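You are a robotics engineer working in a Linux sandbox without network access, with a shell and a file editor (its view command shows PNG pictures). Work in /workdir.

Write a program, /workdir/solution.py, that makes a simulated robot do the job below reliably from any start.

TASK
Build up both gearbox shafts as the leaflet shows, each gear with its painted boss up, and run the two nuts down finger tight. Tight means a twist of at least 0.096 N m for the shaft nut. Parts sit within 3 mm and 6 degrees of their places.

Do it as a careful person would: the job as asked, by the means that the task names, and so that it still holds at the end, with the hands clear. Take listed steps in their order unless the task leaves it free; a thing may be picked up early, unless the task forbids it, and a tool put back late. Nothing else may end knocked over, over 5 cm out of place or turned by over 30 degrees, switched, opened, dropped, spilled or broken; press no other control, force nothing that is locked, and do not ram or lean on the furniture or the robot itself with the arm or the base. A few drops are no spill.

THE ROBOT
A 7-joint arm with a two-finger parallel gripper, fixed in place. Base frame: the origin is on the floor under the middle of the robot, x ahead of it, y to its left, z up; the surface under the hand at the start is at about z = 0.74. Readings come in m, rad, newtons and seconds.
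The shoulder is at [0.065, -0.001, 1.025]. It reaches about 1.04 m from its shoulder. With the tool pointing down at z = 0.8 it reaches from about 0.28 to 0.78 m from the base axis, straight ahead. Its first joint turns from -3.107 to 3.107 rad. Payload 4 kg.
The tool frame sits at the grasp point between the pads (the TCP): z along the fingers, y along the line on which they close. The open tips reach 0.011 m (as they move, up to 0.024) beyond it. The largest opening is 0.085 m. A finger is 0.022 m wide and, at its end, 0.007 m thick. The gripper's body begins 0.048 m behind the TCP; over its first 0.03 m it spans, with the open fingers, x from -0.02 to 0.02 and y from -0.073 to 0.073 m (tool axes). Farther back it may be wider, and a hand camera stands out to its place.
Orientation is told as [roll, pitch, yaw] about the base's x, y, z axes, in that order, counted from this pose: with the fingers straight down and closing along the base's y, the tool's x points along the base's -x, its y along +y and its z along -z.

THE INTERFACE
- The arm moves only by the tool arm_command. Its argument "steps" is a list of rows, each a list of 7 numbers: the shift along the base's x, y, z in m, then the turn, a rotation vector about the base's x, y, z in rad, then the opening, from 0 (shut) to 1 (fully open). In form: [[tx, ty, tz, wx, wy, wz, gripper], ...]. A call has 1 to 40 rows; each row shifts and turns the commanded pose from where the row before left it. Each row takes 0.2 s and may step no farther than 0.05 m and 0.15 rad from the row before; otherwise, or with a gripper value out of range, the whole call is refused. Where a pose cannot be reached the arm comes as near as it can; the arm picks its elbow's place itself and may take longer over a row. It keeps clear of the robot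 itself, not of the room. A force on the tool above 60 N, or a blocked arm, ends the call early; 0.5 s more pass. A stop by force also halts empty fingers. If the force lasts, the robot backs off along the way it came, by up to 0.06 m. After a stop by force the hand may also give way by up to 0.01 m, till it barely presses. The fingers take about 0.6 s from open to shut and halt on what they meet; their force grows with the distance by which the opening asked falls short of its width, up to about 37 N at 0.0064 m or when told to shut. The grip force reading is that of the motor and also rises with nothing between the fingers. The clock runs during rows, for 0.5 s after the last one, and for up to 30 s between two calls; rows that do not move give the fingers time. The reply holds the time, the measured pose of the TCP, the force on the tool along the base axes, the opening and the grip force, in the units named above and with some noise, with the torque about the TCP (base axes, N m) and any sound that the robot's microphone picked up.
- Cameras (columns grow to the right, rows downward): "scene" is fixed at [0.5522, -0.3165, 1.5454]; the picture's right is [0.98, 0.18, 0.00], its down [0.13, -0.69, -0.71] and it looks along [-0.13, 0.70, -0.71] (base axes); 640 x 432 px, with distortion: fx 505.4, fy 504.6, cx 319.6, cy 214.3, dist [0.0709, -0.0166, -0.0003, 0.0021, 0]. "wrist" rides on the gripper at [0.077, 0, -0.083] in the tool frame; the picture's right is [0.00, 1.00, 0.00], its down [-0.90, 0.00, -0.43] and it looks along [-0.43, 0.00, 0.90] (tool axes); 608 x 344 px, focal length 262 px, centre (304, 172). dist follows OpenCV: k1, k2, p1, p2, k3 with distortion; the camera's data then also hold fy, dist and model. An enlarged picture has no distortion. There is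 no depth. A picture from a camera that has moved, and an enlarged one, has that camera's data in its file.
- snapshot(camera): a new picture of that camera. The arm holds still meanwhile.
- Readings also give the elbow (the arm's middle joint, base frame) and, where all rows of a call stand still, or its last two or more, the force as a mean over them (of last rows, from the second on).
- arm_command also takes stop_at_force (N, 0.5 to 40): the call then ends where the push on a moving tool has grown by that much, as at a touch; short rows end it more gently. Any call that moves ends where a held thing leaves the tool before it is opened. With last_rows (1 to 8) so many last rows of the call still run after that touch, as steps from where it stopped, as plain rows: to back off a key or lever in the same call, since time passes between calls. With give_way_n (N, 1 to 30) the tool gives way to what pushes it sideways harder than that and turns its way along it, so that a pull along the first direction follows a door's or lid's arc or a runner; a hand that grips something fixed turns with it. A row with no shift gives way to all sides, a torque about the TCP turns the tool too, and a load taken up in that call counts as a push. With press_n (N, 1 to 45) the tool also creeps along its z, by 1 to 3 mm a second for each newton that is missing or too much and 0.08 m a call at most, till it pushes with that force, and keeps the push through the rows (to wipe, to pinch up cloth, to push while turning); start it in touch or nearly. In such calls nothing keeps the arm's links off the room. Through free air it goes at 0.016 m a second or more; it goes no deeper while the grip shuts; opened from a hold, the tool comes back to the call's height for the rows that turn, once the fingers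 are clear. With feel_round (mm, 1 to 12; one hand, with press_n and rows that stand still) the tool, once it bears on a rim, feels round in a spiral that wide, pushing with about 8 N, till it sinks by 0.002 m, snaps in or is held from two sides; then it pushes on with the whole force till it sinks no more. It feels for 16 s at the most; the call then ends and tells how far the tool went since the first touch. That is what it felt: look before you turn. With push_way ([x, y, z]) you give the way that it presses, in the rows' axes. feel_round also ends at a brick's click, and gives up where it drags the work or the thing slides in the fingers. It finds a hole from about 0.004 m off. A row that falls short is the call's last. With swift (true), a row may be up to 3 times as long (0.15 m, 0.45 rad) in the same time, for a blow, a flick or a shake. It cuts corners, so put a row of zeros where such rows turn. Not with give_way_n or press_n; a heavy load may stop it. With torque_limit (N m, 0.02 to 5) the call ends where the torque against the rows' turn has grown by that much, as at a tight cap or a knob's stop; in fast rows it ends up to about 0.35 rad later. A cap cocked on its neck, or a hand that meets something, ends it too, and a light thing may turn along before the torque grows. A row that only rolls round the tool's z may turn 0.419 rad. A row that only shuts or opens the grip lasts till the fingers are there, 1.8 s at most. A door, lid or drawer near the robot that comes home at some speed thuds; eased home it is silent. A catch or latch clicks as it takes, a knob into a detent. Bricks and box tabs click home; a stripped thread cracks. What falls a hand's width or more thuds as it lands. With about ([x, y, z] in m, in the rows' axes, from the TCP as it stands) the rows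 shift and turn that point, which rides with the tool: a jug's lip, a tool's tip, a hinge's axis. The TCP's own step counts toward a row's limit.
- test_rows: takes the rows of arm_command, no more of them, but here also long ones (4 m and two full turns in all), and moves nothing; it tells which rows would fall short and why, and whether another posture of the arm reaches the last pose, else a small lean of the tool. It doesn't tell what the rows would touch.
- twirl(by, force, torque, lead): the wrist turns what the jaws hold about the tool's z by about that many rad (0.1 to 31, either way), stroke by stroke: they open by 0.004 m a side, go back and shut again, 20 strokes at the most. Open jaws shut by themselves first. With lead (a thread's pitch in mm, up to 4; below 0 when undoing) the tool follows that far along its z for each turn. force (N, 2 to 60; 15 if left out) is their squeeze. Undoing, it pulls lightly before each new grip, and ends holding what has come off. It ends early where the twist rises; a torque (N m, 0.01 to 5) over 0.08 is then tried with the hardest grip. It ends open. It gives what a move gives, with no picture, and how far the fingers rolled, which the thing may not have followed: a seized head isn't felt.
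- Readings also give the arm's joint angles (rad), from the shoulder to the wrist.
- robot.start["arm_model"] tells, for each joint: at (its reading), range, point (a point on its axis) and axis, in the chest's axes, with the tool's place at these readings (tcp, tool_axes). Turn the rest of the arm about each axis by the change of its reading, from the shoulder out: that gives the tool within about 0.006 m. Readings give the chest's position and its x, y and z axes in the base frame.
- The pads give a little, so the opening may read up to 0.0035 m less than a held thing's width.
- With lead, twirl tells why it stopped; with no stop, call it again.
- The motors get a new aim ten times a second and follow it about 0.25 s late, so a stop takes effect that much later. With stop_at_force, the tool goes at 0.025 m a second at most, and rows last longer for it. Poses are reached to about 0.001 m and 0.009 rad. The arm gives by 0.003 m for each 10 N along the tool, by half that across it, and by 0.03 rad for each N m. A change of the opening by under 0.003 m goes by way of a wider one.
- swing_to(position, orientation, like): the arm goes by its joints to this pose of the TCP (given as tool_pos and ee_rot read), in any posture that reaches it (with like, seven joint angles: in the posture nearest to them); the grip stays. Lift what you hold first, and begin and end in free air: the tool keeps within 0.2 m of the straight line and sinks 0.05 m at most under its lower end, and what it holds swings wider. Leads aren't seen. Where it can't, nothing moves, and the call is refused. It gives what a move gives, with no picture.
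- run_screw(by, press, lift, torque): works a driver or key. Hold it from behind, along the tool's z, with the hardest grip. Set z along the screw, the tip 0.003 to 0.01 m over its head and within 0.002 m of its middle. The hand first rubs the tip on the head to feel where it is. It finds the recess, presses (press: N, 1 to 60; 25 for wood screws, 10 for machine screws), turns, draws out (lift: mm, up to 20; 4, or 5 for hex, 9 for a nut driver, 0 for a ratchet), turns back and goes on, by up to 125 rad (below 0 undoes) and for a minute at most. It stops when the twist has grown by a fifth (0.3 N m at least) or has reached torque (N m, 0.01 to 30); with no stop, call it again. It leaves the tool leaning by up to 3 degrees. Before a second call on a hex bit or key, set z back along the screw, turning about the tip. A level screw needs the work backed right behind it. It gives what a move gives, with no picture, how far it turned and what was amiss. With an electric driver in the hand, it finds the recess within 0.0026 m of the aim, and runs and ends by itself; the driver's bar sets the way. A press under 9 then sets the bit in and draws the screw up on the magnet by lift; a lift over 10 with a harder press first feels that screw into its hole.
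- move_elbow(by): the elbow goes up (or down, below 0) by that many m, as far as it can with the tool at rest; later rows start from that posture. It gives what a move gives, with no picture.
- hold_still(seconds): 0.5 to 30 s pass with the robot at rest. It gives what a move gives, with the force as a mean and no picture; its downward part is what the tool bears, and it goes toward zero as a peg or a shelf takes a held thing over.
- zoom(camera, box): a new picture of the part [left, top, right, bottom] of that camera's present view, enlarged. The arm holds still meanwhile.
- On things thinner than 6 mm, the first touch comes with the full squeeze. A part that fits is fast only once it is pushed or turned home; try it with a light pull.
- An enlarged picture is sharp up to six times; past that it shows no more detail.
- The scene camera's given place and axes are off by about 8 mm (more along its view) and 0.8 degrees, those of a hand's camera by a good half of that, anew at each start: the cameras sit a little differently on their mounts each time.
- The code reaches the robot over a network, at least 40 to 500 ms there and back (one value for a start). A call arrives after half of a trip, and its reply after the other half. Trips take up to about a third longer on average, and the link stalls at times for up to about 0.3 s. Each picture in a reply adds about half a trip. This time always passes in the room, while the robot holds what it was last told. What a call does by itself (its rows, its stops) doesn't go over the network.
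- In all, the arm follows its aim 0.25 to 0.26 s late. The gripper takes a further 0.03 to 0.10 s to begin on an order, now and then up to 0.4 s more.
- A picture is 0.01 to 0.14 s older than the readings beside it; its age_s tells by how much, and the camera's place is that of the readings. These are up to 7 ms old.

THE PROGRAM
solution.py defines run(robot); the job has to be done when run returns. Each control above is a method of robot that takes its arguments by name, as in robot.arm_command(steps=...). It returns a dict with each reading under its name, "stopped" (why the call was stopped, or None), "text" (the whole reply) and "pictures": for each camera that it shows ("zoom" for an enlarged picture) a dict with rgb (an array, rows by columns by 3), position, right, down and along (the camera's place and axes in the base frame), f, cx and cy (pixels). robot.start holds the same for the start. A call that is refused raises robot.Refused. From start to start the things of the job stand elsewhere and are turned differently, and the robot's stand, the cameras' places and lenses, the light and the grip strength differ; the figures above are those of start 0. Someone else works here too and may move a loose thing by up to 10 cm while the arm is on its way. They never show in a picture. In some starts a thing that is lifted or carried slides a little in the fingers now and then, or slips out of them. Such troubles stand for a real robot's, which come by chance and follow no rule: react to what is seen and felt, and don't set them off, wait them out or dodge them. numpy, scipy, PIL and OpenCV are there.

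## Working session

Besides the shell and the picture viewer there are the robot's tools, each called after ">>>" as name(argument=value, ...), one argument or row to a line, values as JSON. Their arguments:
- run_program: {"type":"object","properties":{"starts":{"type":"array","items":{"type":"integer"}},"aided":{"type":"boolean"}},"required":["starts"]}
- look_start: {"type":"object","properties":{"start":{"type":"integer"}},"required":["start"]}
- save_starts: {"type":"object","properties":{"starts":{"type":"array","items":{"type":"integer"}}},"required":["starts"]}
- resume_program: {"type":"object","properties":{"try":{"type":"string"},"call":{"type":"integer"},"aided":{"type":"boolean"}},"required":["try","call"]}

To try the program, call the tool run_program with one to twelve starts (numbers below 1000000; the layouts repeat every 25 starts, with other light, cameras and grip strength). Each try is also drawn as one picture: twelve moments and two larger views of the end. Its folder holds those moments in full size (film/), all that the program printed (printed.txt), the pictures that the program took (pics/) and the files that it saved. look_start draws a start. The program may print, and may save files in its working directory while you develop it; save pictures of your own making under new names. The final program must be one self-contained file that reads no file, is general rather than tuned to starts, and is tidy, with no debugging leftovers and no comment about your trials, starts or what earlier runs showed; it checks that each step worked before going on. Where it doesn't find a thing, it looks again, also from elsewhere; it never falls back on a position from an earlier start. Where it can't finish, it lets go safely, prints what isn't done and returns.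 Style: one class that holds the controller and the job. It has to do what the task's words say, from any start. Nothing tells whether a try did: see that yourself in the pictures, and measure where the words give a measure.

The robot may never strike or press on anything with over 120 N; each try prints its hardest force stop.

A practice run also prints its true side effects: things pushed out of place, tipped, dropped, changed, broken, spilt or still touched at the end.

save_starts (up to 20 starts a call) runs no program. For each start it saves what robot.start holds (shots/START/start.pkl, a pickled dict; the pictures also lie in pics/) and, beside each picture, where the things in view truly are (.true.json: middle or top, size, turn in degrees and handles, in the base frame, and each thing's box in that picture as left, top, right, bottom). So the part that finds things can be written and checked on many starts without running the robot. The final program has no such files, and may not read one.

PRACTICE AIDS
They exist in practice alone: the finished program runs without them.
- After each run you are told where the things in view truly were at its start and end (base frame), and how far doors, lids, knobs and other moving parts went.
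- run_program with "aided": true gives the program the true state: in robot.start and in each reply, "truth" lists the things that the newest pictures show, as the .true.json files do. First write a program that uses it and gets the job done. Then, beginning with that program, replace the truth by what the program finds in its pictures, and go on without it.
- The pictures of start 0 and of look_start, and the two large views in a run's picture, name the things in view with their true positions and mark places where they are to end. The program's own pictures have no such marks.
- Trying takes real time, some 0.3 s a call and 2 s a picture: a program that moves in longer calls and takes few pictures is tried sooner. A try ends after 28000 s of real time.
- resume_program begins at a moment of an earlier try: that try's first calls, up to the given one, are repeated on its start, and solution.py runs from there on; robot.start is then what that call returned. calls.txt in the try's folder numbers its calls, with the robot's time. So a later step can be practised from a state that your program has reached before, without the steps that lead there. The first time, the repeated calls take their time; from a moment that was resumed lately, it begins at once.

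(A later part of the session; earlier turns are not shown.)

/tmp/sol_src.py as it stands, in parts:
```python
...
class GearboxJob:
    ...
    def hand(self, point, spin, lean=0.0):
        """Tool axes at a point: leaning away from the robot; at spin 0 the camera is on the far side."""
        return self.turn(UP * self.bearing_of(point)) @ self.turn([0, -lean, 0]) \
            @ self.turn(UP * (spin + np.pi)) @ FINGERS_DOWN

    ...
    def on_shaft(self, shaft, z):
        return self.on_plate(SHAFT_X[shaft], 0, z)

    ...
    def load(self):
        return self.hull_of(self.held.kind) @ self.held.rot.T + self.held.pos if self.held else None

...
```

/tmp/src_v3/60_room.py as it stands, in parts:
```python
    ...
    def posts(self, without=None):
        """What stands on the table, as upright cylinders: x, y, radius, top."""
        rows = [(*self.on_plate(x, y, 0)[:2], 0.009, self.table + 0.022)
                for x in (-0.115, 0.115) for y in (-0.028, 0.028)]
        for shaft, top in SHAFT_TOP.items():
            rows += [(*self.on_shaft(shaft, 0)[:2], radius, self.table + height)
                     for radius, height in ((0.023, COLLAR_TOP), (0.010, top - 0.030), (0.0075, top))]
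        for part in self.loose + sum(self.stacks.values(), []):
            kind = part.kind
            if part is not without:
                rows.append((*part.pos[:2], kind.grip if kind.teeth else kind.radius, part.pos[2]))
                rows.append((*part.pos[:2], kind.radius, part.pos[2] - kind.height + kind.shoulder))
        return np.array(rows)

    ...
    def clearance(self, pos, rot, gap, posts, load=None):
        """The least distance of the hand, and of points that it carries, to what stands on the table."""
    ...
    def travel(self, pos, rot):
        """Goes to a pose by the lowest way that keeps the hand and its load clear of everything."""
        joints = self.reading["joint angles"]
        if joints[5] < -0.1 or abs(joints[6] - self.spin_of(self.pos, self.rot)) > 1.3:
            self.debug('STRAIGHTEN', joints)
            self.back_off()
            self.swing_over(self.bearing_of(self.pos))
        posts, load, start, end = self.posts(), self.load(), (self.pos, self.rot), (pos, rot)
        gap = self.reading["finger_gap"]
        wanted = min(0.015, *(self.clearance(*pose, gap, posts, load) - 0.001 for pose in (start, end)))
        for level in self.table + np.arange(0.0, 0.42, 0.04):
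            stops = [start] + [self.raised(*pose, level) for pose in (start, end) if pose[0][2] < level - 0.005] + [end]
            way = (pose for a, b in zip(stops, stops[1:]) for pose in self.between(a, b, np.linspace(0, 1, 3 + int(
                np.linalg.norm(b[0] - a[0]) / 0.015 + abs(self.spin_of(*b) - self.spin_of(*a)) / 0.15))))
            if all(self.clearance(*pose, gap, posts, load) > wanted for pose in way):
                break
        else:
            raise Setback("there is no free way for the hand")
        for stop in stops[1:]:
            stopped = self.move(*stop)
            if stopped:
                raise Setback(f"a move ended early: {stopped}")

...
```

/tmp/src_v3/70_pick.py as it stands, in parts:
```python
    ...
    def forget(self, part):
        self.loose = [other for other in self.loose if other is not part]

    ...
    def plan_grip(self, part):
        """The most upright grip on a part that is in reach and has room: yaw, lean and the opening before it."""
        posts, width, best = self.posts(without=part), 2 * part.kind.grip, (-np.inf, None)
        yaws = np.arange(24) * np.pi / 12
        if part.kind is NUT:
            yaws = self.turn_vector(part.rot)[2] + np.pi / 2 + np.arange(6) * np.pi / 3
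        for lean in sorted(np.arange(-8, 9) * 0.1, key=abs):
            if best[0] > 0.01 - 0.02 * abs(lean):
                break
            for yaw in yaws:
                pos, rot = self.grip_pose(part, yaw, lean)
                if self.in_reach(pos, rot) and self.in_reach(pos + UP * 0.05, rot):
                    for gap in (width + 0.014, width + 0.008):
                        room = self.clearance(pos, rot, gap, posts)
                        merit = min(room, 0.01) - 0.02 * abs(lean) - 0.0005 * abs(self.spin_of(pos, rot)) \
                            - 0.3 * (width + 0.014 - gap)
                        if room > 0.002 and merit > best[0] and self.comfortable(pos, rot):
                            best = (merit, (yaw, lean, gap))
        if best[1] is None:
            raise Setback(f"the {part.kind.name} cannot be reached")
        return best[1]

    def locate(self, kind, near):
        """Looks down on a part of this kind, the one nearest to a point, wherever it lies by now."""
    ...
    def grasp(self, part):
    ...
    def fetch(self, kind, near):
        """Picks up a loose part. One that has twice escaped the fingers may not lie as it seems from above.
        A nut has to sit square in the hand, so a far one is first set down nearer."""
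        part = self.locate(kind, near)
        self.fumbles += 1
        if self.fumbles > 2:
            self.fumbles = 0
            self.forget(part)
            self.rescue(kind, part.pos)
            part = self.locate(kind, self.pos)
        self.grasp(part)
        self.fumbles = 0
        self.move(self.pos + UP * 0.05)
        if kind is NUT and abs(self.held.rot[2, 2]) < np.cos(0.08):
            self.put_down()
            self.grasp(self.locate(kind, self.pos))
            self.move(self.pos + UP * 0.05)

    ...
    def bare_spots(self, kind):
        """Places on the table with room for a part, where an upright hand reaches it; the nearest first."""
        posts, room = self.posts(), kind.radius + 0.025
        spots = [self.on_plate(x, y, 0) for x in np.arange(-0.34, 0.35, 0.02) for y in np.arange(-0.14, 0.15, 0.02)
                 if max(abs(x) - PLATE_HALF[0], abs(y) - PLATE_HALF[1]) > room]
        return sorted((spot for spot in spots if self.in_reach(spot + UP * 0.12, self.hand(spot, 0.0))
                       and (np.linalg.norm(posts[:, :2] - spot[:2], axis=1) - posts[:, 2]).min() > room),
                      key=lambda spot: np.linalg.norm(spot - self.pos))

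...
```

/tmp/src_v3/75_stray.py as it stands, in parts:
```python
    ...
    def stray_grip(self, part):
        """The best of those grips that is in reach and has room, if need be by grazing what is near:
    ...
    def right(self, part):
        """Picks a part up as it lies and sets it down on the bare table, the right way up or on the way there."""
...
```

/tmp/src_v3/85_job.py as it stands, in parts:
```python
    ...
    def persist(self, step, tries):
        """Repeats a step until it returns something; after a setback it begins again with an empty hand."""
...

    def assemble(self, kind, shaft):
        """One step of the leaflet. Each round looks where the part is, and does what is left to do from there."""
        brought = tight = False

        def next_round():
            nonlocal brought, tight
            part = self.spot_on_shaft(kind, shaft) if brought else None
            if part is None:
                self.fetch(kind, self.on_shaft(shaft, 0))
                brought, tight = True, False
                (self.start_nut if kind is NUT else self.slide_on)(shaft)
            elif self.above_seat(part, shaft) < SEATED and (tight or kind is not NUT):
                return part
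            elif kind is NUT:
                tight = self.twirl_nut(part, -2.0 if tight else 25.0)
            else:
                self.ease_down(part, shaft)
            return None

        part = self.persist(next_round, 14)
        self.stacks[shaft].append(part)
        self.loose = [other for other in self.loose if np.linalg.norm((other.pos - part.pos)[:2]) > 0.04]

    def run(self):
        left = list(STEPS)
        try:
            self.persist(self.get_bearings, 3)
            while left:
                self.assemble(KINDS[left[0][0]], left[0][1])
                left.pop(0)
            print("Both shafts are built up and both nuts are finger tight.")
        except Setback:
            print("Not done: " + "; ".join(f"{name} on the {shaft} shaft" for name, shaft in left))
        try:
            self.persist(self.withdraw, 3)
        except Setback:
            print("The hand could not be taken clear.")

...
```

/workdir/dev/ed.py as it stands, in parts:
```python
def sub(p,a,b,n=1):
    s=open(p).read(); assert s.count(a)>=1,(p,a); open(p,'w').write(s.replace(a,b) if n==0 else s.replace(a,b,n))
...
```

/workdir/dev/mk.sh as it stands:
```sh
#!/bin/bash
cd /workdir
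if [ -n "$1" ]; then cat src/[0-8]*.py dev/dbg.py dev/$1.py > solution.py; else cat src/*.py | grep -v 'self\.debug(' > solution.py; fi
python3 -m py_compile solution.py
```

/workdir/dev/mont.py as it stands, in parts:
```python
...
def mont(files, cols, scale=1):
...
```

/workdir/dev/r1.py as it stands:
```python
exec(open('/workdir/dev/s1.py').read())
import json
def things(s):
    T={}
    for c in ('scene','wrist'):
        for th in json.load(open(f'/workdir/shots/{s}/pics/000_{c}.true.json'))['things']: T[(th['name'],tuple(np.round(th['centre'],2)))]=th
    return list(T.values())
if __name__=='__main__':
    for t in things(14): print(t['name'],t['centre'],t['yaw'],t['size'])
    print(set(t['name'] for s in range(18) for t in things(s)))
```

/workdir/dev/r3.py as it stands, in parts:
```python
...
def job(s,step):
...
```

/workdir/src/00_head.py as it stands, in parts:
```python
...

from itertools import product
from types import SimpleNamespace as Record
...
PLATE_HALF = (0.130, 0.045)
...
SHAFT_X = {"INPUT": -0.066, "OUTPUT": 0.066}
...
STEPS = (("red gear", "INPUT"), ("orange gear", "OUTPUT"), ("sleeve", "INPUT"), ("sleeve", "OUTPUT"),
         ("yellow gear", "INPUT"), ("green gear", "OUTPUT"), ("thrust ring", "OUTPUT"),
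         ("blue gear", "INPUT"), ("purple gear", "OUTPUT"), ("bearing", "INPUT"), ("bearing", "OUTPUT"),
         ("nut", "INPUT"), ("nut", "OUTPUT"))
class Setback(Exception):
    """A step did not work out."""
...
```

```bash
cd /workdir && sed -n 140,200p runs/030_start14/calls.txt | tr '\n' ';'; ls runs/030_start14/pics | grep png | tr '\n' ' '; cat dev/mont.py; ls runs/030_start14/film
```

```text
140 276.0 s arm_command;141 277.9 s arm_command;142 280.4 s arm_command;143 283.9 s arm_command;144 284.1 s zoom;145 285.6 s arm_command;146 286.8 s arm_command;147 287.9 s arm_command;148 292.8 s arm_command;149 294.3 s arm_command;150 296.5 s arm_command;151 298.4 s arm_command;152 298.6 s zoom;153 301.7 s arm_command;154 301.9 s zoom;155 305.0 s arm_command;156 305.2 s zoom;157 306.6 s arm_command;158 308.4 s arm_command;159 310.0 s arm_command;160 311.9 s arm_command;161 314.4 s arm_command;162 317.7 s arm_command;163 317.9 s zoom;164 319.3 s arm_command;165 320.4 s arm_command;166 324.6 s arm_command;167 326.1 s arm_command;168 328.2 s arm_command;169 330.7 s arm_command;170 330.9 s zoom;171 334.6 s arm_command;172 334.8 s zoom;173 337.9 s arm_command;174 338.1 s zoom;175 339.6 s arm_command;176 341.4 s arm_command;177 342.9 s arm_command;178 344.4 s arm_command;179 345.6 s arm_command;180 348.1 s arm_command;181 348.3 s zoom;182 351.4 s arm_command;183 351.6 s zoom;184 352.9 s arm_command;185 354.0 s arm_command;186 355.8 s arm_command;187 357.5 s arm_command;188 359.5 s arm_command;189 361.9 s arm_command;190 364.4 s arm_command;191 364.6 s zoom;192 366.2 s arm_command;193 369.8 s arm_command;194 371.3 s arm_command;195 373.2 s arm_command;196 374.4 s arm_command;197 374.6 s zoom;198 378.0 s arm_command;199 378.2 s zoom;200 381.2 s arm_command;000_scene.png 000_wrist.png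 004_wrist.png 006_zoom.png 009_zoom.png 011_zoom.png 015_zoom.png 018_zoom.png 020_zoom.png 023_zoom.png 025_zoom.png 028_zoom.png 030_zoom.png 033_zoom.png 035_zoom.png 038_wrist.png 041_zoom.png 043_zoom.png 046_zoom.png 048_zoom.png 051_zoom.png 053_zoom.png 056_zoom.png 059_zoom.png 068_zoom.png 075_zoom.png 078_zoom.png 080_zoom.png 088_zoom.png 096_zoom.png 098_zoom.png 101_zoom.png 109_zoom.png 118_zoom.png 120_zoom.png 123_zoom.png 131_zoom.png 139_zoom.png 141_zoom.png 143_zoom.png 151_zoom.png 160_zoom.png 162_zoom.png 164_zoom.png 172_zoom.png 181_zoom.png 183_zoom.png 186_zoom.png 193_zoom.png 201_zoom.png 203_zoom.png 205_zoom.png 213_zoom.png 215_zoom.png 224_zoom.png 230_zoom.png 232_zoom.png 235_zoom.png 244_zoom.png 251_zoom.png 253_zoom.png 255_zoom.png 265_zoom.png 271_zoom.png 273_zoom.png 275_zoom.png 283_zoom.png 290_zoom.png 292_zoom.png 296_zoom.png 299_zoom.png 302_zoom.png 306_zoom.png 311_zoom.png 315_zoom.png 317_zoom.png 327_zoom.png 337_zoom.png 339_zoom.png 350_zoom.png 352_zoom.png 363_zoom.png 365_zoom.png 375_zoom.png 377_zoom.png 379_zoom.png 381_zoom.png 383_zoom.png 385_zoom.png 388_zoom.png 391_zoom.png 394_zoom.png 399_zoom.png 403_zoom.png 419_zoom.png 421_zoom.png 428_zoom.png 438_zoom.png 441_zoom.png 452_zoom.png 454_zoom.png 465_zoom.png 467_zoom.png 476_zoom.png import sys, cv2, numpy as np
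def mont(files, cols, scale=1):
    ims=[cv2.imread(f) if isinstance(f,str) else f for f in files]
    h=max(i.shape[0] for i in ims); w=max(i.shape[1] for i in ims)
    rows=(len(ims)+cols-1)//cols
    out=np.zeros((rows*h,cols*w,3),np.uint8)
    for k,i in enumerate(ims):
        out[k//cols*h:k//cols*h+i.shape[0],k%cols*w:k%cols*w+i.shape[1]]=i
    if scale!=1: out=cv2.resize(out,None,fx=scale,fy=scale,interpolation=cv2.INTER_AREA if scale<1 else cv2.INTER_CUBIC)
    return out
if __name__=='__main__':
    cv2.imwrite(sys.argv[1],mont(sys.argv[4:],int(sys.argv[2]),float(sys.argv[3])))
00_0s.png
01_36s.png
02_86s.png
03_117s.png
04_154s.png
05_216s.png
06_273s.png
07_381s.png
08_471s.png
09_630s.png
10_945s.png
11_1065s.png
```

```bash
cd /workdir/runs/030_start14/pics && python3 /workdir/dev/mont.py /workdir/dev/m.png 3 0.8 203_zoom.png 205_zoom.png 213_zoom.png 215_zoom.png 224_zoom.png 230_zoom.png
```

```text
(no output)
```

View /workdir/dev/m.png

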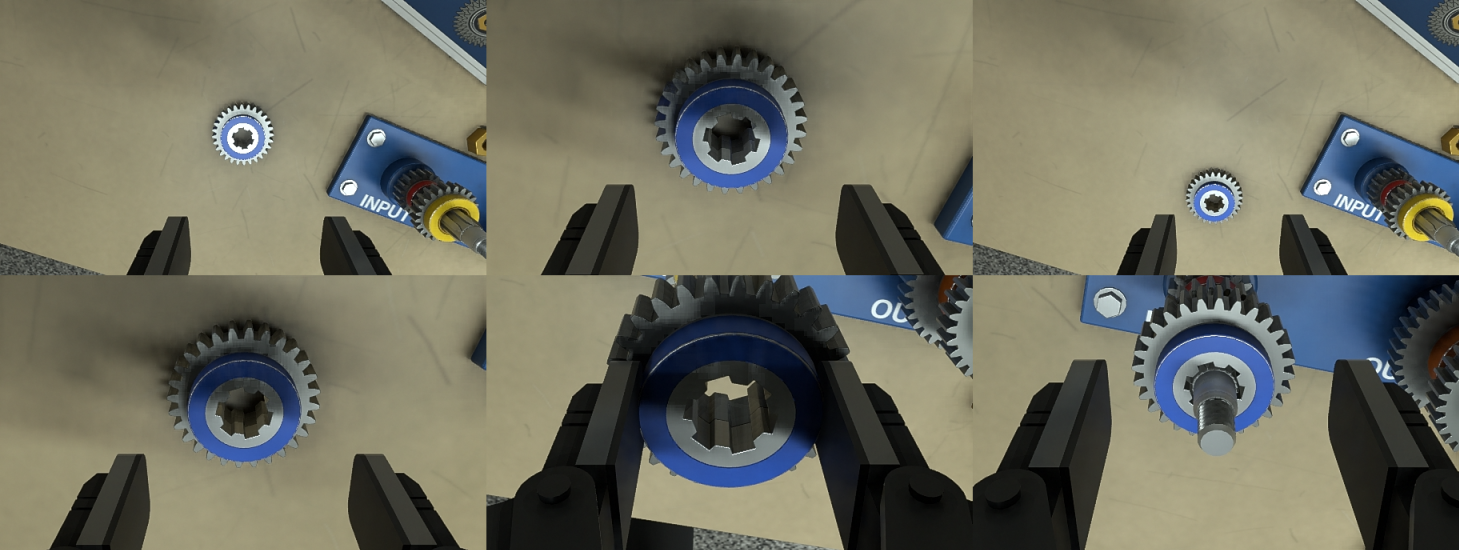

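```bash
cd /workdir && cp -r src /tmp/src_v2 && python3 - <<'E'
import sys; sys.path.insert(0,'dev')
from ed import *
sub('src/60_room.py','''        wanted = min(0.015, *(self.clearance(*pose, gap, posts, load) - 0.001 for pose in (start, end)))
        for level in self.table + np.arange(0.0, 0.42, 0.04):
''','''        room = min(self.clearance(*pose, gap, posts, load) for pose in (start, end)) - 0.001
        levels = self.table + np.arange(0.0, 0.42, 0.04)
        for wanted, level in (*product([0.015], levels), *product((0.005, 0.001), levels[6:])):
''')
sub('src/60_room.py','''gap, posts, load) > wanted for pose in way)''','''gap, posts, load) > min(wanted, room) for pose in way)''')
sub('src/70_pick.py','''has room: yaw, lean and the opening before it."""''','''has room, if any: yaw, lean and opening."""''')
sub('src/70_pick.py','''        if best[1] is None:
            raise Setback(f"the {part.kind.name} cannot be reached")
        return best[1]''','''        return best[1]''')
sub('src/70_pick.py','''        kind = part.kind
        yaw, lean, self.gap = self.plan_grip(part)
''','''        kind, grip = part.kind, self.plan_grip(part)
        if grip is None:
            raise Setback(f"the {kind.name} cannot be reached")
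        yaw, lean, self.gap = grip
''')
sub('src/70_pick.py','''        A nut has to sit square in the hand, so a far one is first set down nearer."""''','''        One that is hemmed in is first moved; so is a far nut, as a nut has to sit square in the hand."""''')
sub('src/70_pick.py','''            part = self.locate(kind, self.pos)
        self.grasp(part)
''','''            part = self.locate(kind, self.pos)
        elif self.plan_grip(part) is None:
            self.right(part)
            part = self.locate(kind, self.pos)
        self.grasp(part)
''')
sub('src/70_pick.py''','''                 if max(abs(x) - PLATE_HALF[0], abs(y) - PLATE_HALF[1]) > room]''','''                 if max(abs(x) - PLATE_HALF[0], abs(y) - PLATE_HALF[1]) > room
                 and min(np.hypot(x - at, y) for at in SHAFT_X.values()) > 0.115]''')
sub('src/75_stray.py','''        kind = part.kind
        pos, rot, back, self.gap = self.stray_grip(part)
''','''        kind = part.kind
        self.forget(part)
        pos, rot, back, self.gap = self.stray_grip(part)
''')
sub('src/85_job.py','''    def assemble(self, kind, shaft):''','''    def make_room(self):
        """Moves the parts for the last steps away from where the growing stacks would hem them in."""
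        for part, shaft in product(self.loose, SHAFT_X):
            if part.kind.name in dict(STEPS[-4:]) and np.linalg.norm((part.pos - self.on_shaft(shaft, 0))[:2]) < 0.085:
                self.right(self.locate(part.kind, part.pos))
                return False
        return True

    def assemble(self, kind, shaft):''')
sub('src/85_job.py','''            while left:
''','''            with suppress(Setback):
                self.persist(self.make_room, 4)
            while left:
''')
sub('src/00_head.py','from itertools import','from contextlib import suppress\nfrom itertools import')
E
export OMP_NUM_THREADS=1 OPENBLAS_NUM_THREADS=1; (timeout 560 python3 dev/r5.py 14,12 14,10 14,0 > /tmp/a.txt 2>&1 &  timeout 560 python3 dev/r5.py 0,12 0,10 8,1 > /tmp/b.txt 2>&1; wait); paste /tmp/a.txt /tmp/b.txt
```

```text
layout 14 nut 12	layout 0 nut 12
 0.131  8 s 3 5 7 s s s 3 s 2 3 2 2 2 2 2 2 3 3 3	 0.131  s s s s s s 2 . . . . . . . . . . . . . .
 0.111  2 2 2 2 2 2 2 1 2 2 2 1 1 1 2 2 2 2 2 2 2	 0.111  7 . 6 s 3 . . . . . . . . . . . . . . . .
 0.096  2 2 1 1 2 1 s 1 1 1 1 1 1 1 1 1 1 1 1 2 2	 0.096  2 . 2 2 1 . . . . . . . . . . . . . . . .
 0.081  1 1 1 1 1 s s s . . . . s s s s s 1 1 1 1	 0.081  . . . . . 1 1 2 2 1 . . 2 2 3 2 1 . . . .
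 0.071  1 1 1 1 s s s t s s s 3 s s s s s . 1 1 1	 0.071  . . . . 1 s s 1 2 2 2 3 2 s 3 2 2 . . . .
 0.061  1 1 . . s s s X s s s s X X X s s . . . 1	 0.061  . . . 1 1 s s s s s s s s s s s s 1 . . .
 0.025  . . 1 # # # # # # # # # # # # # # # 1 . .	 0.025  . . 1 # # # # # # # # # # # # # # # 1 . .
 0.000  . . 1 # # # # # # # # # # # # # # # 1 . .	 0.000  . . 1 # # # # # # # # # # # # # # # 1 . .
-0.025  . . . # # # # # # # # # # # # # # # 1 . .	-0.025  . . . # # # # # # # # # # # # # # # 1 . .
-0.061  . . . 1 s s s s s s s s s s s s 1 1 . . .	-0.061  . . . 1 s s s s s s s s s s s s 1 . . . .
-0.071  . . . . 2 2 2 3 s 3 2 s s 3 3 7 2 . . . .	-0.071  . . . . 2 2 2 s s s 2 s s s 8 7 2 . . . .
-0.081  . . . . 1 . 2 1 . . 2 1 2 . 2 1 . . . . .	-0.081  . . . . 1 . 2 1 . . 2 1 3 . 2 1 . . . . .
-0.096  . . . . . . . . . . . . . . . . . . . . .	-0.096  . . . . . . . . . . . . . . . . . . . . .
-0.111  . . . . . . . . . . . . . . . . . . . . .	-0.111  . . . . . . . . . . . . . . . . . . . . .
-0.131  . . . . . . . . . . . . . . . . . . . . .	-0.131  . . . . . . . . . . . . . . . . . . . . .
layout 14 bearing 10	layout 0 bearing 10
 0.138  U U U U U s s s s U U 3 3 2 2 2 2 3 3 3 3	 0.138  X X X X X U U . . . . . . . . . . . . . .
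 0.118  2 2 2 2 2 2 2 2 2 2 2 2 2 2 2 2 2 2 2 2 2	 0.118  U s s s s U U . . . . . . . . . . . . . .
 0.103  2 2 2 2 1 1 1 1 1 1 1 1 1 1 1 1 1 1 2 2 2	 0.103  . 1 . . . . . . . . . . . . . . . . . . .
 0.088  2 1 1 1 1 1 1 1 1 1 1 1 1 1 1 1 1 1 1 1 1	 0.088  . . . . . . . . . . . . 1 . . . . . . . .
 0.078  1 1 1 1 1 1 . . . . . . s . . . 1 1 1 1 1	 0.078  . . . . . . 2 2 . . . . 3 3 3 . . . . . .
 0.068  1 1 1 . . . s s s . . s X X s s . . . 1 1	 0.068  . . . . . . s 3 3 2 . 2 3 3 3 3 . . . . .
 0.025  . . 1 # # # # # # # # # # # # # # # . . .	 0.025  . . 1 # # # # # # # # # # # # # # # . . .
 0.000  . . 1 # # # # # # # # # # # # # # # 1 . .	 0.000  . . 1 # # # # # # # # # # # # # # # 1 . .
-0.025  . . 1 # # # # # # # # # # # # # # # . . .	-0.025  . . 1 # # # # # # # # # # # # # # # . . .
-0.068  . . . . . . s s s . . s s s s s 2 . . . .	-0.068  . . . . . . s s s . . s s s s s 2 . . . .
-0.078  . . . . . . . 3 . . . . 2 3 . 2 . . . . .	-0.078  . . . . . . . 2 . . . . 2 . . 2 . . . . .
-0.088  . . . . . . . . . . . . . . . 1 . . . . .	-0.088  . . . . . . . . . . . . . . . 1 . . . . .
-0.103  . . . . . . . . . . . . . . . . . . . . .	-0.103  . . . . . . . . . . . . . . . . . . . . .
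-0.118  . . . . . . . . . . . . . . . . . . . . .	-0.118  . . . . . . . . . . . . . . . . . . . . .
-0.138  . . . . . . . . . . . . . . . . . . . . .	-0.138  . . . . . . . . . . . . . . . . . . . . .
layout 14 red gear 0	layout 8 orange gear 1
 0.138  U U U U U U U U U U U 2 2 2 2 2 3 3 3 3 3	 0.153  1 1 1 1 1 1 1 1 1 1 2 2 2 2 2 2 3 3 3 3 4
 0.118  2 2 2 2 2 2 2 2 2 2 2 2 2 2 2 2 2 2 2 2 2	 0.134  1 1 . . 1 1 1 1 1 1 1 1 1 1 2 2 2 2 3 3 3
 0.103  2 2 2 2 1 1 1 1 1 1 1 1 1 1 1 1 1 2 2 2 2	 0.118  . . . . . . . . . . 1 1 1 1 1 1 2 2 2 2 3
 0.088  2 1 1 1 1 1 1 1 1 1 1 1 1 1 1 1 1 1 1 1 1	 0.103  . . . . . . . . . . . . . 1 1 1 1 1 2 2 2
 0.077  1 1 1 1 1 1 . . . . . . . . . 1 1 1 1 1 1	 0.093  . . . . . . . . . . . . . . . 1 1 1 1 2 2
 0.068  1 1 1 . . . . . . . . . . . . . . . 1 1 1	 0.083  . . . . . . . . . . . . . . . . 1 1 1 1 2
 0.025  . . . # # # # # # # # # # # # # # # . . .	 0.025  . . # # # # # # # # # # # # # # # # # . .
 0.000  . . . # # # # # # # # # # # # # # # . . .	 0.000  . . # # # # # # # # # # # # # # # # # . .
-0.025  . . . # # # # # # # # # # # # # # # . . .	-0.025  . . # # # # # # # # # # # # # # # # # . .
-0.068  . . . . . . . . . . . . . . . . 1 . . . .	-0.083  . . . . . . . . . . . . . . . . . . . . .
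-0.077  . . . . . . . . . . . . . . . . . . . . .	-0.093  . . . . . . . . . . . . . . . . . . . . .
-0.088  . . . . . . . . . . . . . . . . . . . . .	-0.103  . . . . . . . . . . . . . . . . . . . . .
-0.103  . . . . . . . . . . . . . . . . . . . . .	-0.118  . . . . . . . . . . . . . . . . . . . . .
-0.118  . . . . . . . . . . . . . . . . . . . . .	-0.134  . . . . . . . . . . . . . . . . . . . . .
-0.138  . . . . . . . . . . . . . . . . . . . . .	-0.153  . . . . . . . . . . . . . . . . . . . . .
```

```bash
cd /workdir && dev/mk.sh full && cat runs/030_start16/printed.txt && awk '{print $4}' runs/030_start16/calls.txt | sort | uniq -c; grep -n twirl runs/030_start16/calls.txt; grep -n twirl runs/030_start17/calls.txt; wc -l runs/030_*/calls.txt
```

```text
Both shafts are built up and both nuts are finger tight.
    345 arm_command
      6 move_elbow
      3 snapshot
      2 swing_to
      6 twirl
    105 zoom
306:306 603.7 s twirl
317:317 679.1 s twirl
329:329 711.4 s twirl
435:435 998.6 s twirl
447:447 1076.0 s twirl
460:460 1106.4 s twirl
275:275 562.1 s twirl
288:288 640.3 s twirl
299:299 670.7 s twirl
332:332 787.0 s twirl
343:343 864.3 s twirl
354:354 894.3 s twirl
  370 runs/030_start12/calls.txt
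  421 runs/030_start13/calls.txt
  428 runs/030_start14/calls.txt
  390 runs/030_start15/calls.txt
  467 runs/030_start16/calls.txt
  361 runs/030_start17/calls.txt
 2437 total
```

View /workdir/runs/030_start16/film.png

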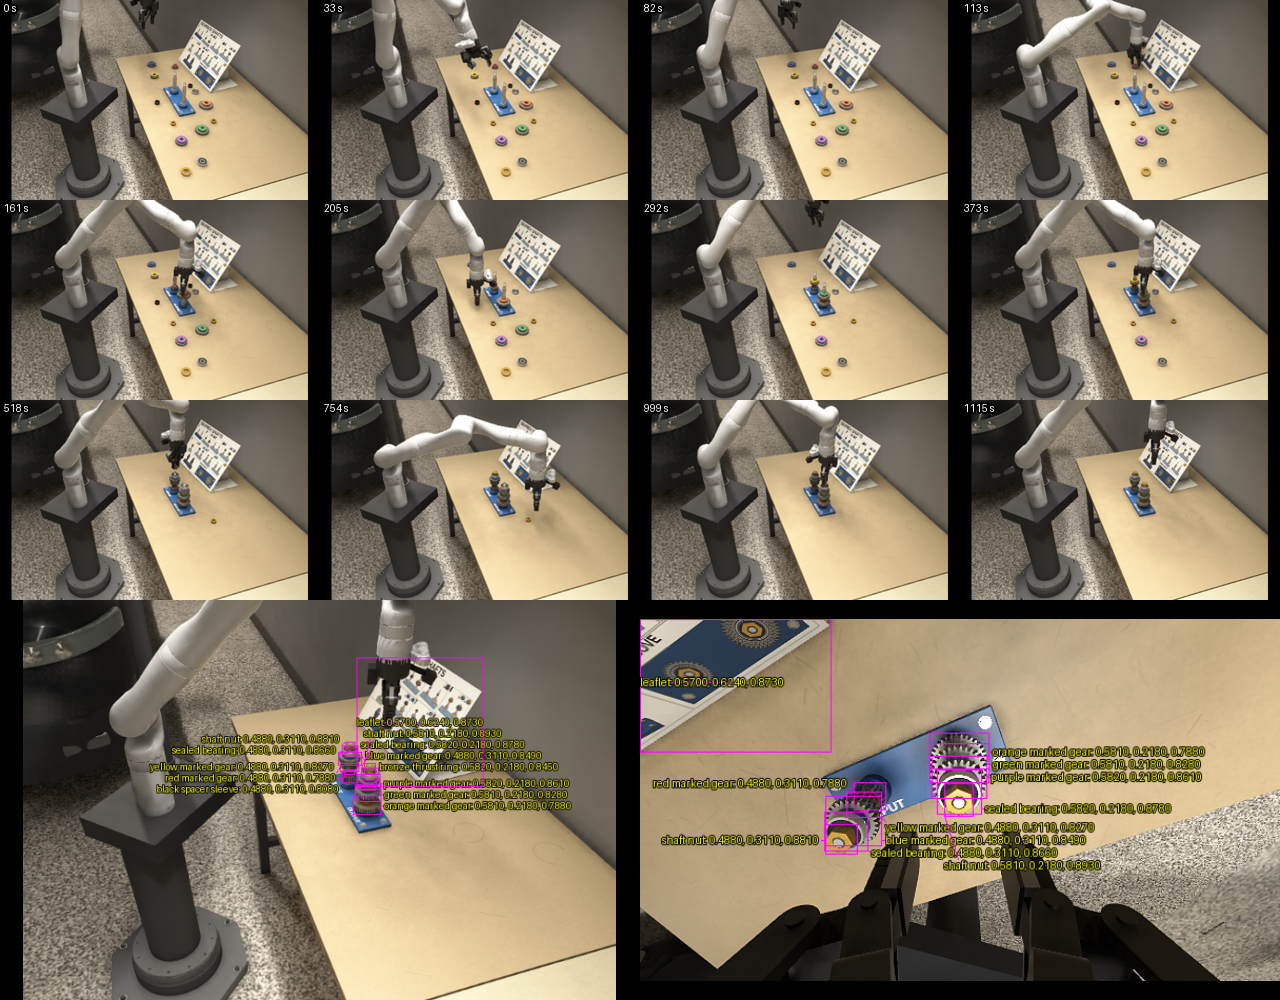

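>>> run_program(
  starts=[39,41],
  aided=true,
)

```text
start 39: the program ran to its end; ended at 953 s after 417 calls; force stops 0; side effects: none; picture: runs/032_start39/film.png
truly, at the start (base frame, m): red marked gear middle [0.461, 0.33, 0.752], turned 47.0 degrees; black spacer sleeve middle [0.195, 0.571, 0.748], turned -92.0 degrees; yellow marked gear middle [0.21, 0.648, 0.751], turned 45.0 degrees; blue marked gear middle [0.321, 0.596, 0.751], turned 17.0 degrees; sealed bearing middle [0.615, 0.454, 0.746], turned 153.0 degrees; orange marked gear middle [0.597, 0.199, 0.752], turned 14.0 degrees; black spacer sleeve middle [0.317, 0.423, 0.748], turned -67.0 degrees; green marked gear middle [0.734, 0.115, 0.752], turned -27.0 degrees; bronze thrust ring middle [0.86, 0.39, 0.745], turned -22.0 degrees; purple marked gear middle [0.722, 0.39, 0.751], turned -75.0 degrees; sealed bearing middle [0.451, 0.231, 0.746], turned -135.0 degrees; shaft nut middle [0.535, 0.284, 0.747], turned -155.0 degrees; shaft nut middle [0.536, 0.493, 0.747], turned 117.0 degrees
truly, at the end (base frame, m): red marked gear middle [0.453, 0.488, 0.788], turned -45.0 degrees; yellow marked gear middle [0.453, 0.488, 0.827], turned 29.0 degrees; blue marked gear middle [0.453, 0.488, 0.849], turned 14.0 degrees; sealed bearing middle [0.453, 0.488, 0.866], turned -162.0 degrees; orange marked gear middle [0.546, 0.395, 0.788], turned 21.0 degrees; black spacer sleeve middle [0.453, 0.488, 0.808], turned -87.0 degrees; green marked gear middle [0.546, 0.394, 0.828], turned 13.0 degrees; bronze thrust ring middle [0.546, 0.394, 0.845], turned -36.0 degrees; purple marked gear middle [0.546, 0.395, 0.861], turned -44.0 degrees; sealed bearing middle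 [0.546, 0.394, 0.878], turned -120.0 degrees; shaft nut middle [0.546, 0.394, 0.893], turned -45.0 degrees; shaft nut middle [0.453, 0.488, 0.881], turned -93.0 degrees; leaflet middle [0.513, 0.771, 0.873], turned -56.0 degrees
Setback: the red gear is not in the fingers
Both shafts are built up and both nuts are finger tight.
clock 953.4 calls 417

start 41: the program ran to its end; ended at 1017 s after 379 calls; force stops 0; side effects: none; picture: runs/032_start41/film.png
truly, at the start (base frame, m): red marked gear middle [0.37, 0.586, 0.752], turned -28.0 degrees; black spacer sleeve middle [0.542, 0.422, 0.748], turned -33.0 degrees; yellow marked gear middle [0.303, 0.422, 0.751], turned -123.0 degrees; blue marked gear middle [0.216, 0.546, 0.751], turned -58.0 degrees; sealed bearing middle [0.59, 0.38, 0.746], turned 106.0 degrees; orange marked gear middle [0.685, 0.289, 0.752], turned -136.0 degrees; black spacer sleeve middle [0.442, 0.189, 0.748], turned 96.0 degrees; green marked gear middle [0.731, 0.094, 0.752], turned 140.0 degrees; bronze thrust ring middle [0.755, -0.165, 0.745], turned 147.0 degrees; purple marked gear middle [0.672, -0.018, 0.751], turned -20.0 degrees; sealed bearing middle [0.797, -0.089, 0.746], turned -64.0 degrees; shaft nut middle [0.59, 0.075, 0.747], turned -135.0 degrees; shaft nut middle [0.761, 0.18, 0.747], turned 31.0 degrees
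truly, at the end (base frame, m): red marked gear middle [0.488, 0.311, 0.788], turned -46.0 degrees; black spacer sleeve middle [0.488, 0.311, 0.808], turned -43.0 degrees; yellow marked gear middle [0.488, 0.311, 0.827], turned -139.0 degrees; blue marked gear middle [0.488, 0.311, 0.849], turned -104.0 degrees; sealed bearing middle [0.488, 0.311, 0.866], turned 121.0 degrees; orange marked gear middle [0.581, 0.218, 0.788], turned -150.0 degrees; green marked gear middle [0.581, 0.218, 0.828], turned 135.0 degrees; bronze thrust ring middle [0.582, 0.218, 0.845], turned -167.0 degrees; purple marked gear middle [0.582, 0.218, 0.861], turned 16.0 degrees; sealed bearing middle [0.582, 0.217, 0.878], turned -49.0 degrees; shaft nut middle [0.488, 0.311, 0.881], turned 12.0 degrees; shaft nut middle [0.581, 0.218, 0.893], turned 178.0 degrees; leaflet middle [0.57, 0.624, 0.873], turned -41.0 degrees
Setback: the fingers did not close on the nut
Both shafts are built up and both nuts are finger tight.
clock 1016.8 calls 379
```

```bash
cd /workdir && grep -n "" runs/032_start39/trace.txt | sed -n 38,80p | cut -c1-230; cd runs/030_start16/pics; ls | grep png | tail -45 | tr '\n' ' '; python3 /workdir/dev/mont.py /workdir/dev/m.png 6 0.45 $(ls *.png | tail -42 | head -36)
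```

```text
38:38 t=None [] zoom {'camera': 'wrist', 'box': [116, 28, 489, 239]} -> None None FNone TNone gNone None pic 17
39:39 t=88.3 [] arm_command {'rows': 13, 'sum': [198.52, -223.99, -8.62, 0.08, -0.13, -0.41], 'g': np.float64(0.085)} -> [0.7601, 0.2796, 1.045] [-0.002, 0.4, -2.765] F[-0.2, 0.3, 0.8] T[-0.01, 0.01, -0.04] g0.0853 0.0 
40:40 t=None [] zoom {'camera': 'wrist', 'box': [116, 29, 491, 241]} -> None None FNone TNone gNone None pic 18
41:41 t=91.9 [] arm_command {'rows': 9, 'sum': [-85.05, -138.31, 10.17, -0.09, 0.29, -0.15], 'g': np.float64(0.085)} -> [0.6742, 0.1399, 1.0554] [0.001, 0.103, -2.922] F[-0.5, -0.5, -0.1] T[-0.01, -0.01, -0.05] g0.0853 0.1 
42:42 t=None [] zoom {'camera': 'wrist', 'box': [116, 29, 489, 240]} -> None None FNone TNone gNone None pic 19
43:43 t=96.9 [] arm_command {'rows': 16, 'sum': [-142.61, 349.09, -84.14, -0.0, 0.0, 0.58], 'g': np.float64(0.085)} -> [0.5298, 0.4914, 0.9707] [-0.002, 0.099, -2.34] F[-0.8, 0.7, 0.5] T[0.0, 0.0, 0.03] g0.0853 0.2 
44:44 t=None [] zoom {'camera': 'wrist', 'box': [109, 23, 501, 245]} -> None None FNone TNone gNone None pic 20
45:      # grip 0.002 0.03 lean 0.1 slant 0.1
46:45 t=100.4 [] arm_command {'rows': 9, 'sum': [9.54, 4.81, -159.78, -0.0, -0.0, -0.31], 'g': np.float64(0.0397)} -> [0.5393, 0.4944, 0.8114] [0.001, 0.099, -2.644] F[0.0, -0.1, -0.2] T[-0.03, -0.01, 0.0] g0.0391 0.0 
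47:46 t=103.0 [] arm_command {'stop_at_force': 4, 'rows': 6, 'sum': [0.39, 0.2, -43.87, 0.0, -0.0, -0.0], 'g': np.float64(0.0397)} -> [0.5407, 0.4959, 0.7685] [0.001, 0.099, -2.644] F[0.8, -0.2, 0.1] T[0.02, 0.04, 0.0] g0.0391 0.1
48:47 t=104.6 [] arm_command {'rows': 3, 'sum': [0.0, 0.0, 0.0, 0.0, 0.0, 0.0], 'g': np.float64(0.013)} -> [0.5407, 0.496, 0.7688] [0.001, 0.099, -2.644] F[0.14, 0.05, 0.57] T[-0.01, -0.01, 0.02] g0.0238 34.1 
49:48 t=107.8 [] arm_command {'stop_at_force': 10, 'give_way_n': 2, 'rows': 12, 'sum': [0.0, 0.0, 48.0, 0.0, 0.0, 0.0], 'g': np.float64(0.013)} -> [0.5409, 0.4961, 0.8164] [0.001, 0.099, -2.644] F[-0.1, 0.1, -1.0] T[0.01, 0.0, -0.
50:      # put down [-0.18  0.04  0.  ] lean 0.1 tilt 0.0
51:49 t=109.8 [] arm_command {'rows': 6, 'sum': [0.0, 0.0, 43.51, 0.0, 0.0, 0.0], 'g': np.float64(0.013)} -> [0.5417, 0.4947, 0.8605] [0.001, 0.099, -2.644] F[0.7, 0.4, -0.3] T[-0.02, -0.02, -0.02] g0.0238 34.7 
52:50 t=112.2 [] arm_command {'rows': 9, 'sum': [-138.75, 106.31, -0.21, 0.0, 0.0, 0.55], 'g': np.float64(0.013)} -> [0.4026, 0.6013, 0.8593] [-0.003, 0.1, -2.098] F[0.7, -0.1, -0.6] T[-0.01, -0.01, 0.02] g0.0238 34.4 
53:51 t=114.0 [] arm_command {'rows': 6, 'sum': [-0.06, 0.22, -40.88, -0.0, -0.0, 0.0], 'g': np.float64(0.013)} -> [0.4027, 0.6018, 0.8183] [-0.003, 0.1, -2.098] F[0.5, -0.8, -0.5] T[0.0, 0.02, -0.02] g0.0238 34.4 
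54:52 t=115.1 [] arm_command {'rows': 2, 'sum': [-0.09, 0.04, -34.82, -0.0, -0.0, 0.0], 'g': np.float64(0.013)} -> [0.4018, 0.6012, 0.7841] [0.0, 0.101, -2.098] F[-0.5, 0.0, -0.9] T[0.01, -0.01, 0.01] g0.0238 34.0 
55:53 t=116.1 [] arm_command {'rows': 2, 'sum': [0.22, 0.25, -0.1, -0.0, 0.0, 0.0], 'g': np.float64(0.013)} -> [0.4016, 0.6025, 0.7843] [0.0, 0.103, -2.098] F[0.4, -0.6, -0.4] T[0.0, -0.03, 0.01] g0.0238 34.9 
56:54 t=117.1 [] arm_command {'rows': 2, 'sum': [0.29, -0.2, -0.17, -0.0, 0.0, 0.0], 'g': np.float64(0.013)} -> [0.4028, 0.6011, 0.7841] [0.0, 0.103, -2.098] F[-0.5, -0.1, 0.3] T[-0.03, -0.01, -0.02] g0.0238 34.3 
57:55 t=118.4 [] arm_command {'stop_at_force': 4, 'rows': 2, 'sum': [-0.13, 0.29, -15.1, -0.0, 0.0, 0.0], 'g': np.float64(0.013)} -> [0.4023, 0.6023, 0.7696] [0.0, 0.101, -2.091] F[0.3, 0.0, -0.6] T[-0.02, -0.01, 0.01] g0.0238 33.
58:56 t=119.8 [] arm_command {'rows': 3, 'sum': [0.0, 0.0, 0.0, 0.0, 0.0, 0.0], 'g': np.float64(0.0348)} -> [0.4023, 0.6023, 0.7695] [0.0, 0.101, -2.091] F[0.08, 0.04, 0.13] T[0.01, -0.01, 0.01] g0.0352 0.0 
59:57 t=121.6 [] arm_command {'rows': 6, 'sum': [0.05, -0.13, 59.73, 0.0, -0.0, -0.0], 'g': np.float64(0.0348)} -> [0.4027, 0.6019, 0.8287] [0.0, 0.103, -2.091] F[0.0, 0.0, -0.1] T[0.0, 0.01, 0.0] g0.0352 0.0 
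60:58 t=123.9 [red gear I] arm_command {'rows': 8, 'sum': [0.18, -0.01, 111.14, 0.0, -0.0, 0.0], 'g': np.float64(0.0348)} -> [0.4026, 0.6033, 0.9404] [0.0, 0.101, -2.089] F[-0.6, 0.4, -0.6] T[-0.01, 0.01, 0.01] g0.0352 0.1 
61:59 t=126.8 [red gear I] arm_command {'rows': 12, 'sum': [70.49, -261.01, 40.74, -0.08, 0.07, -0.36], 'g': np.float64(0.0348)} -> [0.4735, 0.3425, 0.9805] [0.0, -0.005, -2.45] F[0.5, 0.4, 0.0] T[0.03, 0.02, 0.01] g0.0352 0.0 
62:60 t=None [red gear I] zoom {'camera': 'wrist', 'box': [107, 23, 499, 245]} -> None None FNone TNone gNone None pic 21
63:61 t=130.2 [red gear I] arm_command {'rows': 8, 'sum': [-12.33, -11.97, -120.8, 0.0, -0.0, 0.36], 'g': np.float64(0.0444)} -> [0.4603, 0.3313, 0.86] [0.002, -0.002, -2.095] F[1.0, -0.1, -0.2] T[0.02, -0.01, 0.0] g0.044 0.1 
64:62 t=131.1 [red gear I] arm_command {'rows': 2, 'sum': [0.23, -0.52, -30.27, 0.0, 0.0, 0.0], 'g': np.float64(0.0444)} -> [0.461, 0.3295, 0.8299] [0.002, -0.002, -2.095] F[-0.2, -0.7, -0.6] T[-0.01, -0.02, 0.02] g0.044 0.0 
65:63 t=None [red gear I] zoom {'camera': 'wrist', 'box': [181, 113, 421, 249]} -> None None FNone TNone gNone None pic 22
66:      # close red gear 0.7 0.99 [-0.4 -0.4  0. ] [4.189 0.    0.044]
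67:64 t=132.3 [red gear I] arm_command {'rows': 2, 'sum': [-0.39, -0.31, -28.08, 0.0, 0.0, 0.0], 'g': np.float64(0.0444)} -> [0.4598, 0.3291, 0.8004] [0.002, -0.002, -2.095] F[0.1, 0.1, -0.1] T[-0.03, 0.01, 0.01] g0.044 0.1 
68:65 t=133.3 [red gear I] arm_command {'rows': 2, 'sum': [0.27, 0.1, 0.45, 0.0, 0.0, 0.0], 'g': np.float64(0.0444)} -> [0.4608, 0.3298, 0.8014] [0.002, -0.002, -2.095] F[-0.4, -0.8, -0.2] T[-0.02, -0.01, -0.02] g0.044 0.1 
69:66 t=135.0 [red gear I] arm_command {'stop_at_force': 4, 'rows': 2, 'sum': [-0.08, -0.14, -21.9, 0.0, 0.0, 0.0], 'g': np.float64(0.0444)} -> [0.4609, 0.3286, 0.7805] [0.002, -0.002, -2.095] F[-0.2, 0.3, -0.4] T[0.02, -0.02, 0.0
70:67 t=136.4 [red gear I] arm_command {'rows': 3, 'sum': [0.0, 0.0, 0.0, 0.0, 0.0, 0.0], 'g': np.float64(0.0204)} -> [0.4606, 0.3287, 0.7805] [-0.002, 0.002, -2.095] F[-0.1, -0.19, 0.19] T[0.01, 0.04, 0.05] g0.0292 30.1 
71:68 t=138.2 [red gear I] arm_command {'rows': 6, 'sum': [-0.09, -0.41, 50.53, -0.0, -0.0, 0.0], 'g': np.float64(0.0204)} -> [0.4605, 0.3272, 0.8316] [0.0, 0.003, -2.095] F[0.8, 0.4, -0.6] T[-0.02, -0.01, -0.01] g0.0292 30.5 
72:69 t=140.6 [red gear I] arm_command {'rows': 8, 'sum': [-0.06, -0.97, 109.03, 0.0, -0.0, -0.0], 'g': np.float64(0.0204)} -> [0.4605, 0.3266, 0.9406] [0.0, 0.003, -2.095] F[0.3, 0.1, 0.3] T[0.02, -0.01, 0.03] g0.0197 0.1 heard: 
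73:      # LET GO
74:70 t=142.2 [red gear I] arm_command {'rows': 3, 'sum': [0.0, 0.0, 0.0, 0.0, 0.0, 0.0], 'g': np.float64(0.0277)} -> [0.4605, 0.3266, 0.9405] [0.0, 0.003, -2.095] F[-0.03, -0.1, 0.03] T[0.02, -0.01, -0.01] g0.0278 0.1 
75:71 t=144.8 [red gear I] arm_command {'rows': 10, 'sum': [2.9, 193.82, -5.0, -0.0, 0.0, 0.21], 'g': np.float64(0.0277)} -> [0.464, 0.5211, 0.9347] [-0.001, 0.004, -1.883] F[-0.2, -0.4, -0.1] T[-0.01, -0.01, 0.0] g0.0278 0.0 
76:72 t=None [red gear I] zoom {'camera': 'wrist', 'box': [198, 150, 405, 267]} -> None None FNone TNone gNone None pic 23
77:      # shaft red gear 0.03 0.39 [-0.2  0.2 -2.1]
78:73 t=149.8 [red gear I] arm_command {'rows': 21, 'sum': [14.72, -57.01, 0.07, -0.0, 0.0, -2.0], 'g': np.float64(0.0277)} -> [0.4775, 0.4631, 0.9332] [-0.004, 0.002, 2.397] F[-0.6, 0.1, -0.5] T[0.02, 0.01, -0.02] g0.0278 0.0 
79:74 t=None [red gear I] zoom {'camera': 'wrist', 'box': [196, 150, 405, 268]} -> None None FNone TNone gNone None pic 24
80:      # shaft red gear 0.1 0.23 [ 0.7 -0.4 96.8]
264_zoom.png 272_zoom.png 279_zoom.png 281_zoom.png 283_zoom.png 292_zoom.png 299_zoom.png 301_zoom.png 303_zoom.png 311_zoom.png 320_zoom.png 322_zoom.png 324_zoom.png 332_zoom.png 341_zoom.png 343_zoom.png 353_zoom.png 355_zoom.png 365_zoom.png 367_zoom.png 378_zoom.png 380_zoom.png 382_zoom.png 395_zoom.png 397_zoom.png 400_zoom.png 402_zoom.png 415_zoom.png 418_zoom.png 420_zoom.png 422_zoom.png 437_zoom.png 439_zoom.png 441_zoom.png 443_zoom.png 455_zoom.png 457_zoom.png 465_zoom.png 475_zoom.png 478_zoom.png 490_zoom.png 492_zoom.png 503_zoom.png 505_zoom.png 516_zoom.png 
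```

View /workdir/dev/m.png

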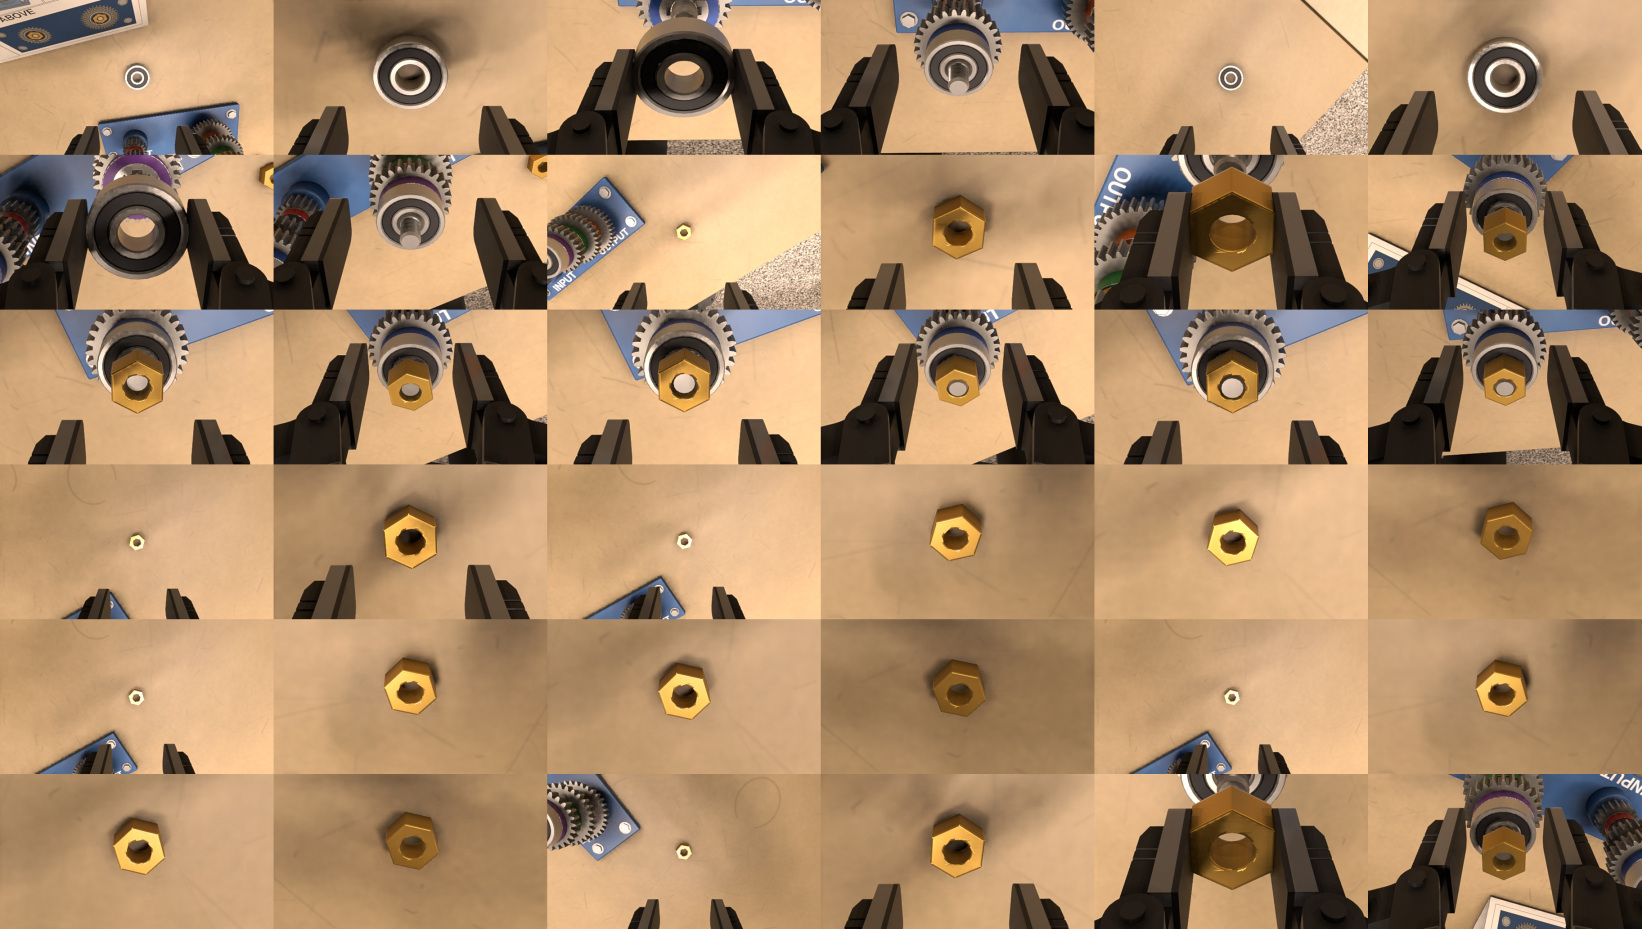

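```bash
cd /workdir && cat > dev/r6.py <<'E'
exec(open('/workdir/dev/r3.py').read())
import json
j=job(0,0)
ims=[]
for n in (322-2,378,382,402,422,443):
    f=f'/workdir/runs/030_start16/pics/{n:03d}_zoom'
    c=json.load(open(f+'.json')); 
    if n==378: print(c)
    im=cv2.imread(f+'.png'); 
    ims.append(cv2.resize(im[150:200,279:329],None,fx=6,fy=6,interpolation=cv2.INTER_NEAREST))
    g=im[150:200,279:329].reshape(-1,3); g=g[np.argsort(-g[:,1].astype(int))[:200]]; print(n,np.median(g,axis=0)[::-1])
cv2.imwrite('dev/m.png',mont(ims,6,1))
E
python3 dev/r6.py
```

```text
320 [189. 168. 150.]
{'position': [0.5736, 0.3826, 1.0174], 'right': [0.6441, -0.7649, 0.0064], 'down': [-0.6913, -0.5784, 0.4331], 'along': [-0.3276, -0.2834, -0.9013], 'f': 625.0, 'cx': 305.2, 'cy': 7.5, 'age_s': 0.052}
378 [191. 170. 152.]
382 [148. 103.  40.]
402 [154. 106.  43.]
422 [142.  98.  40.]
443 [155.5 108.   44. ]
```

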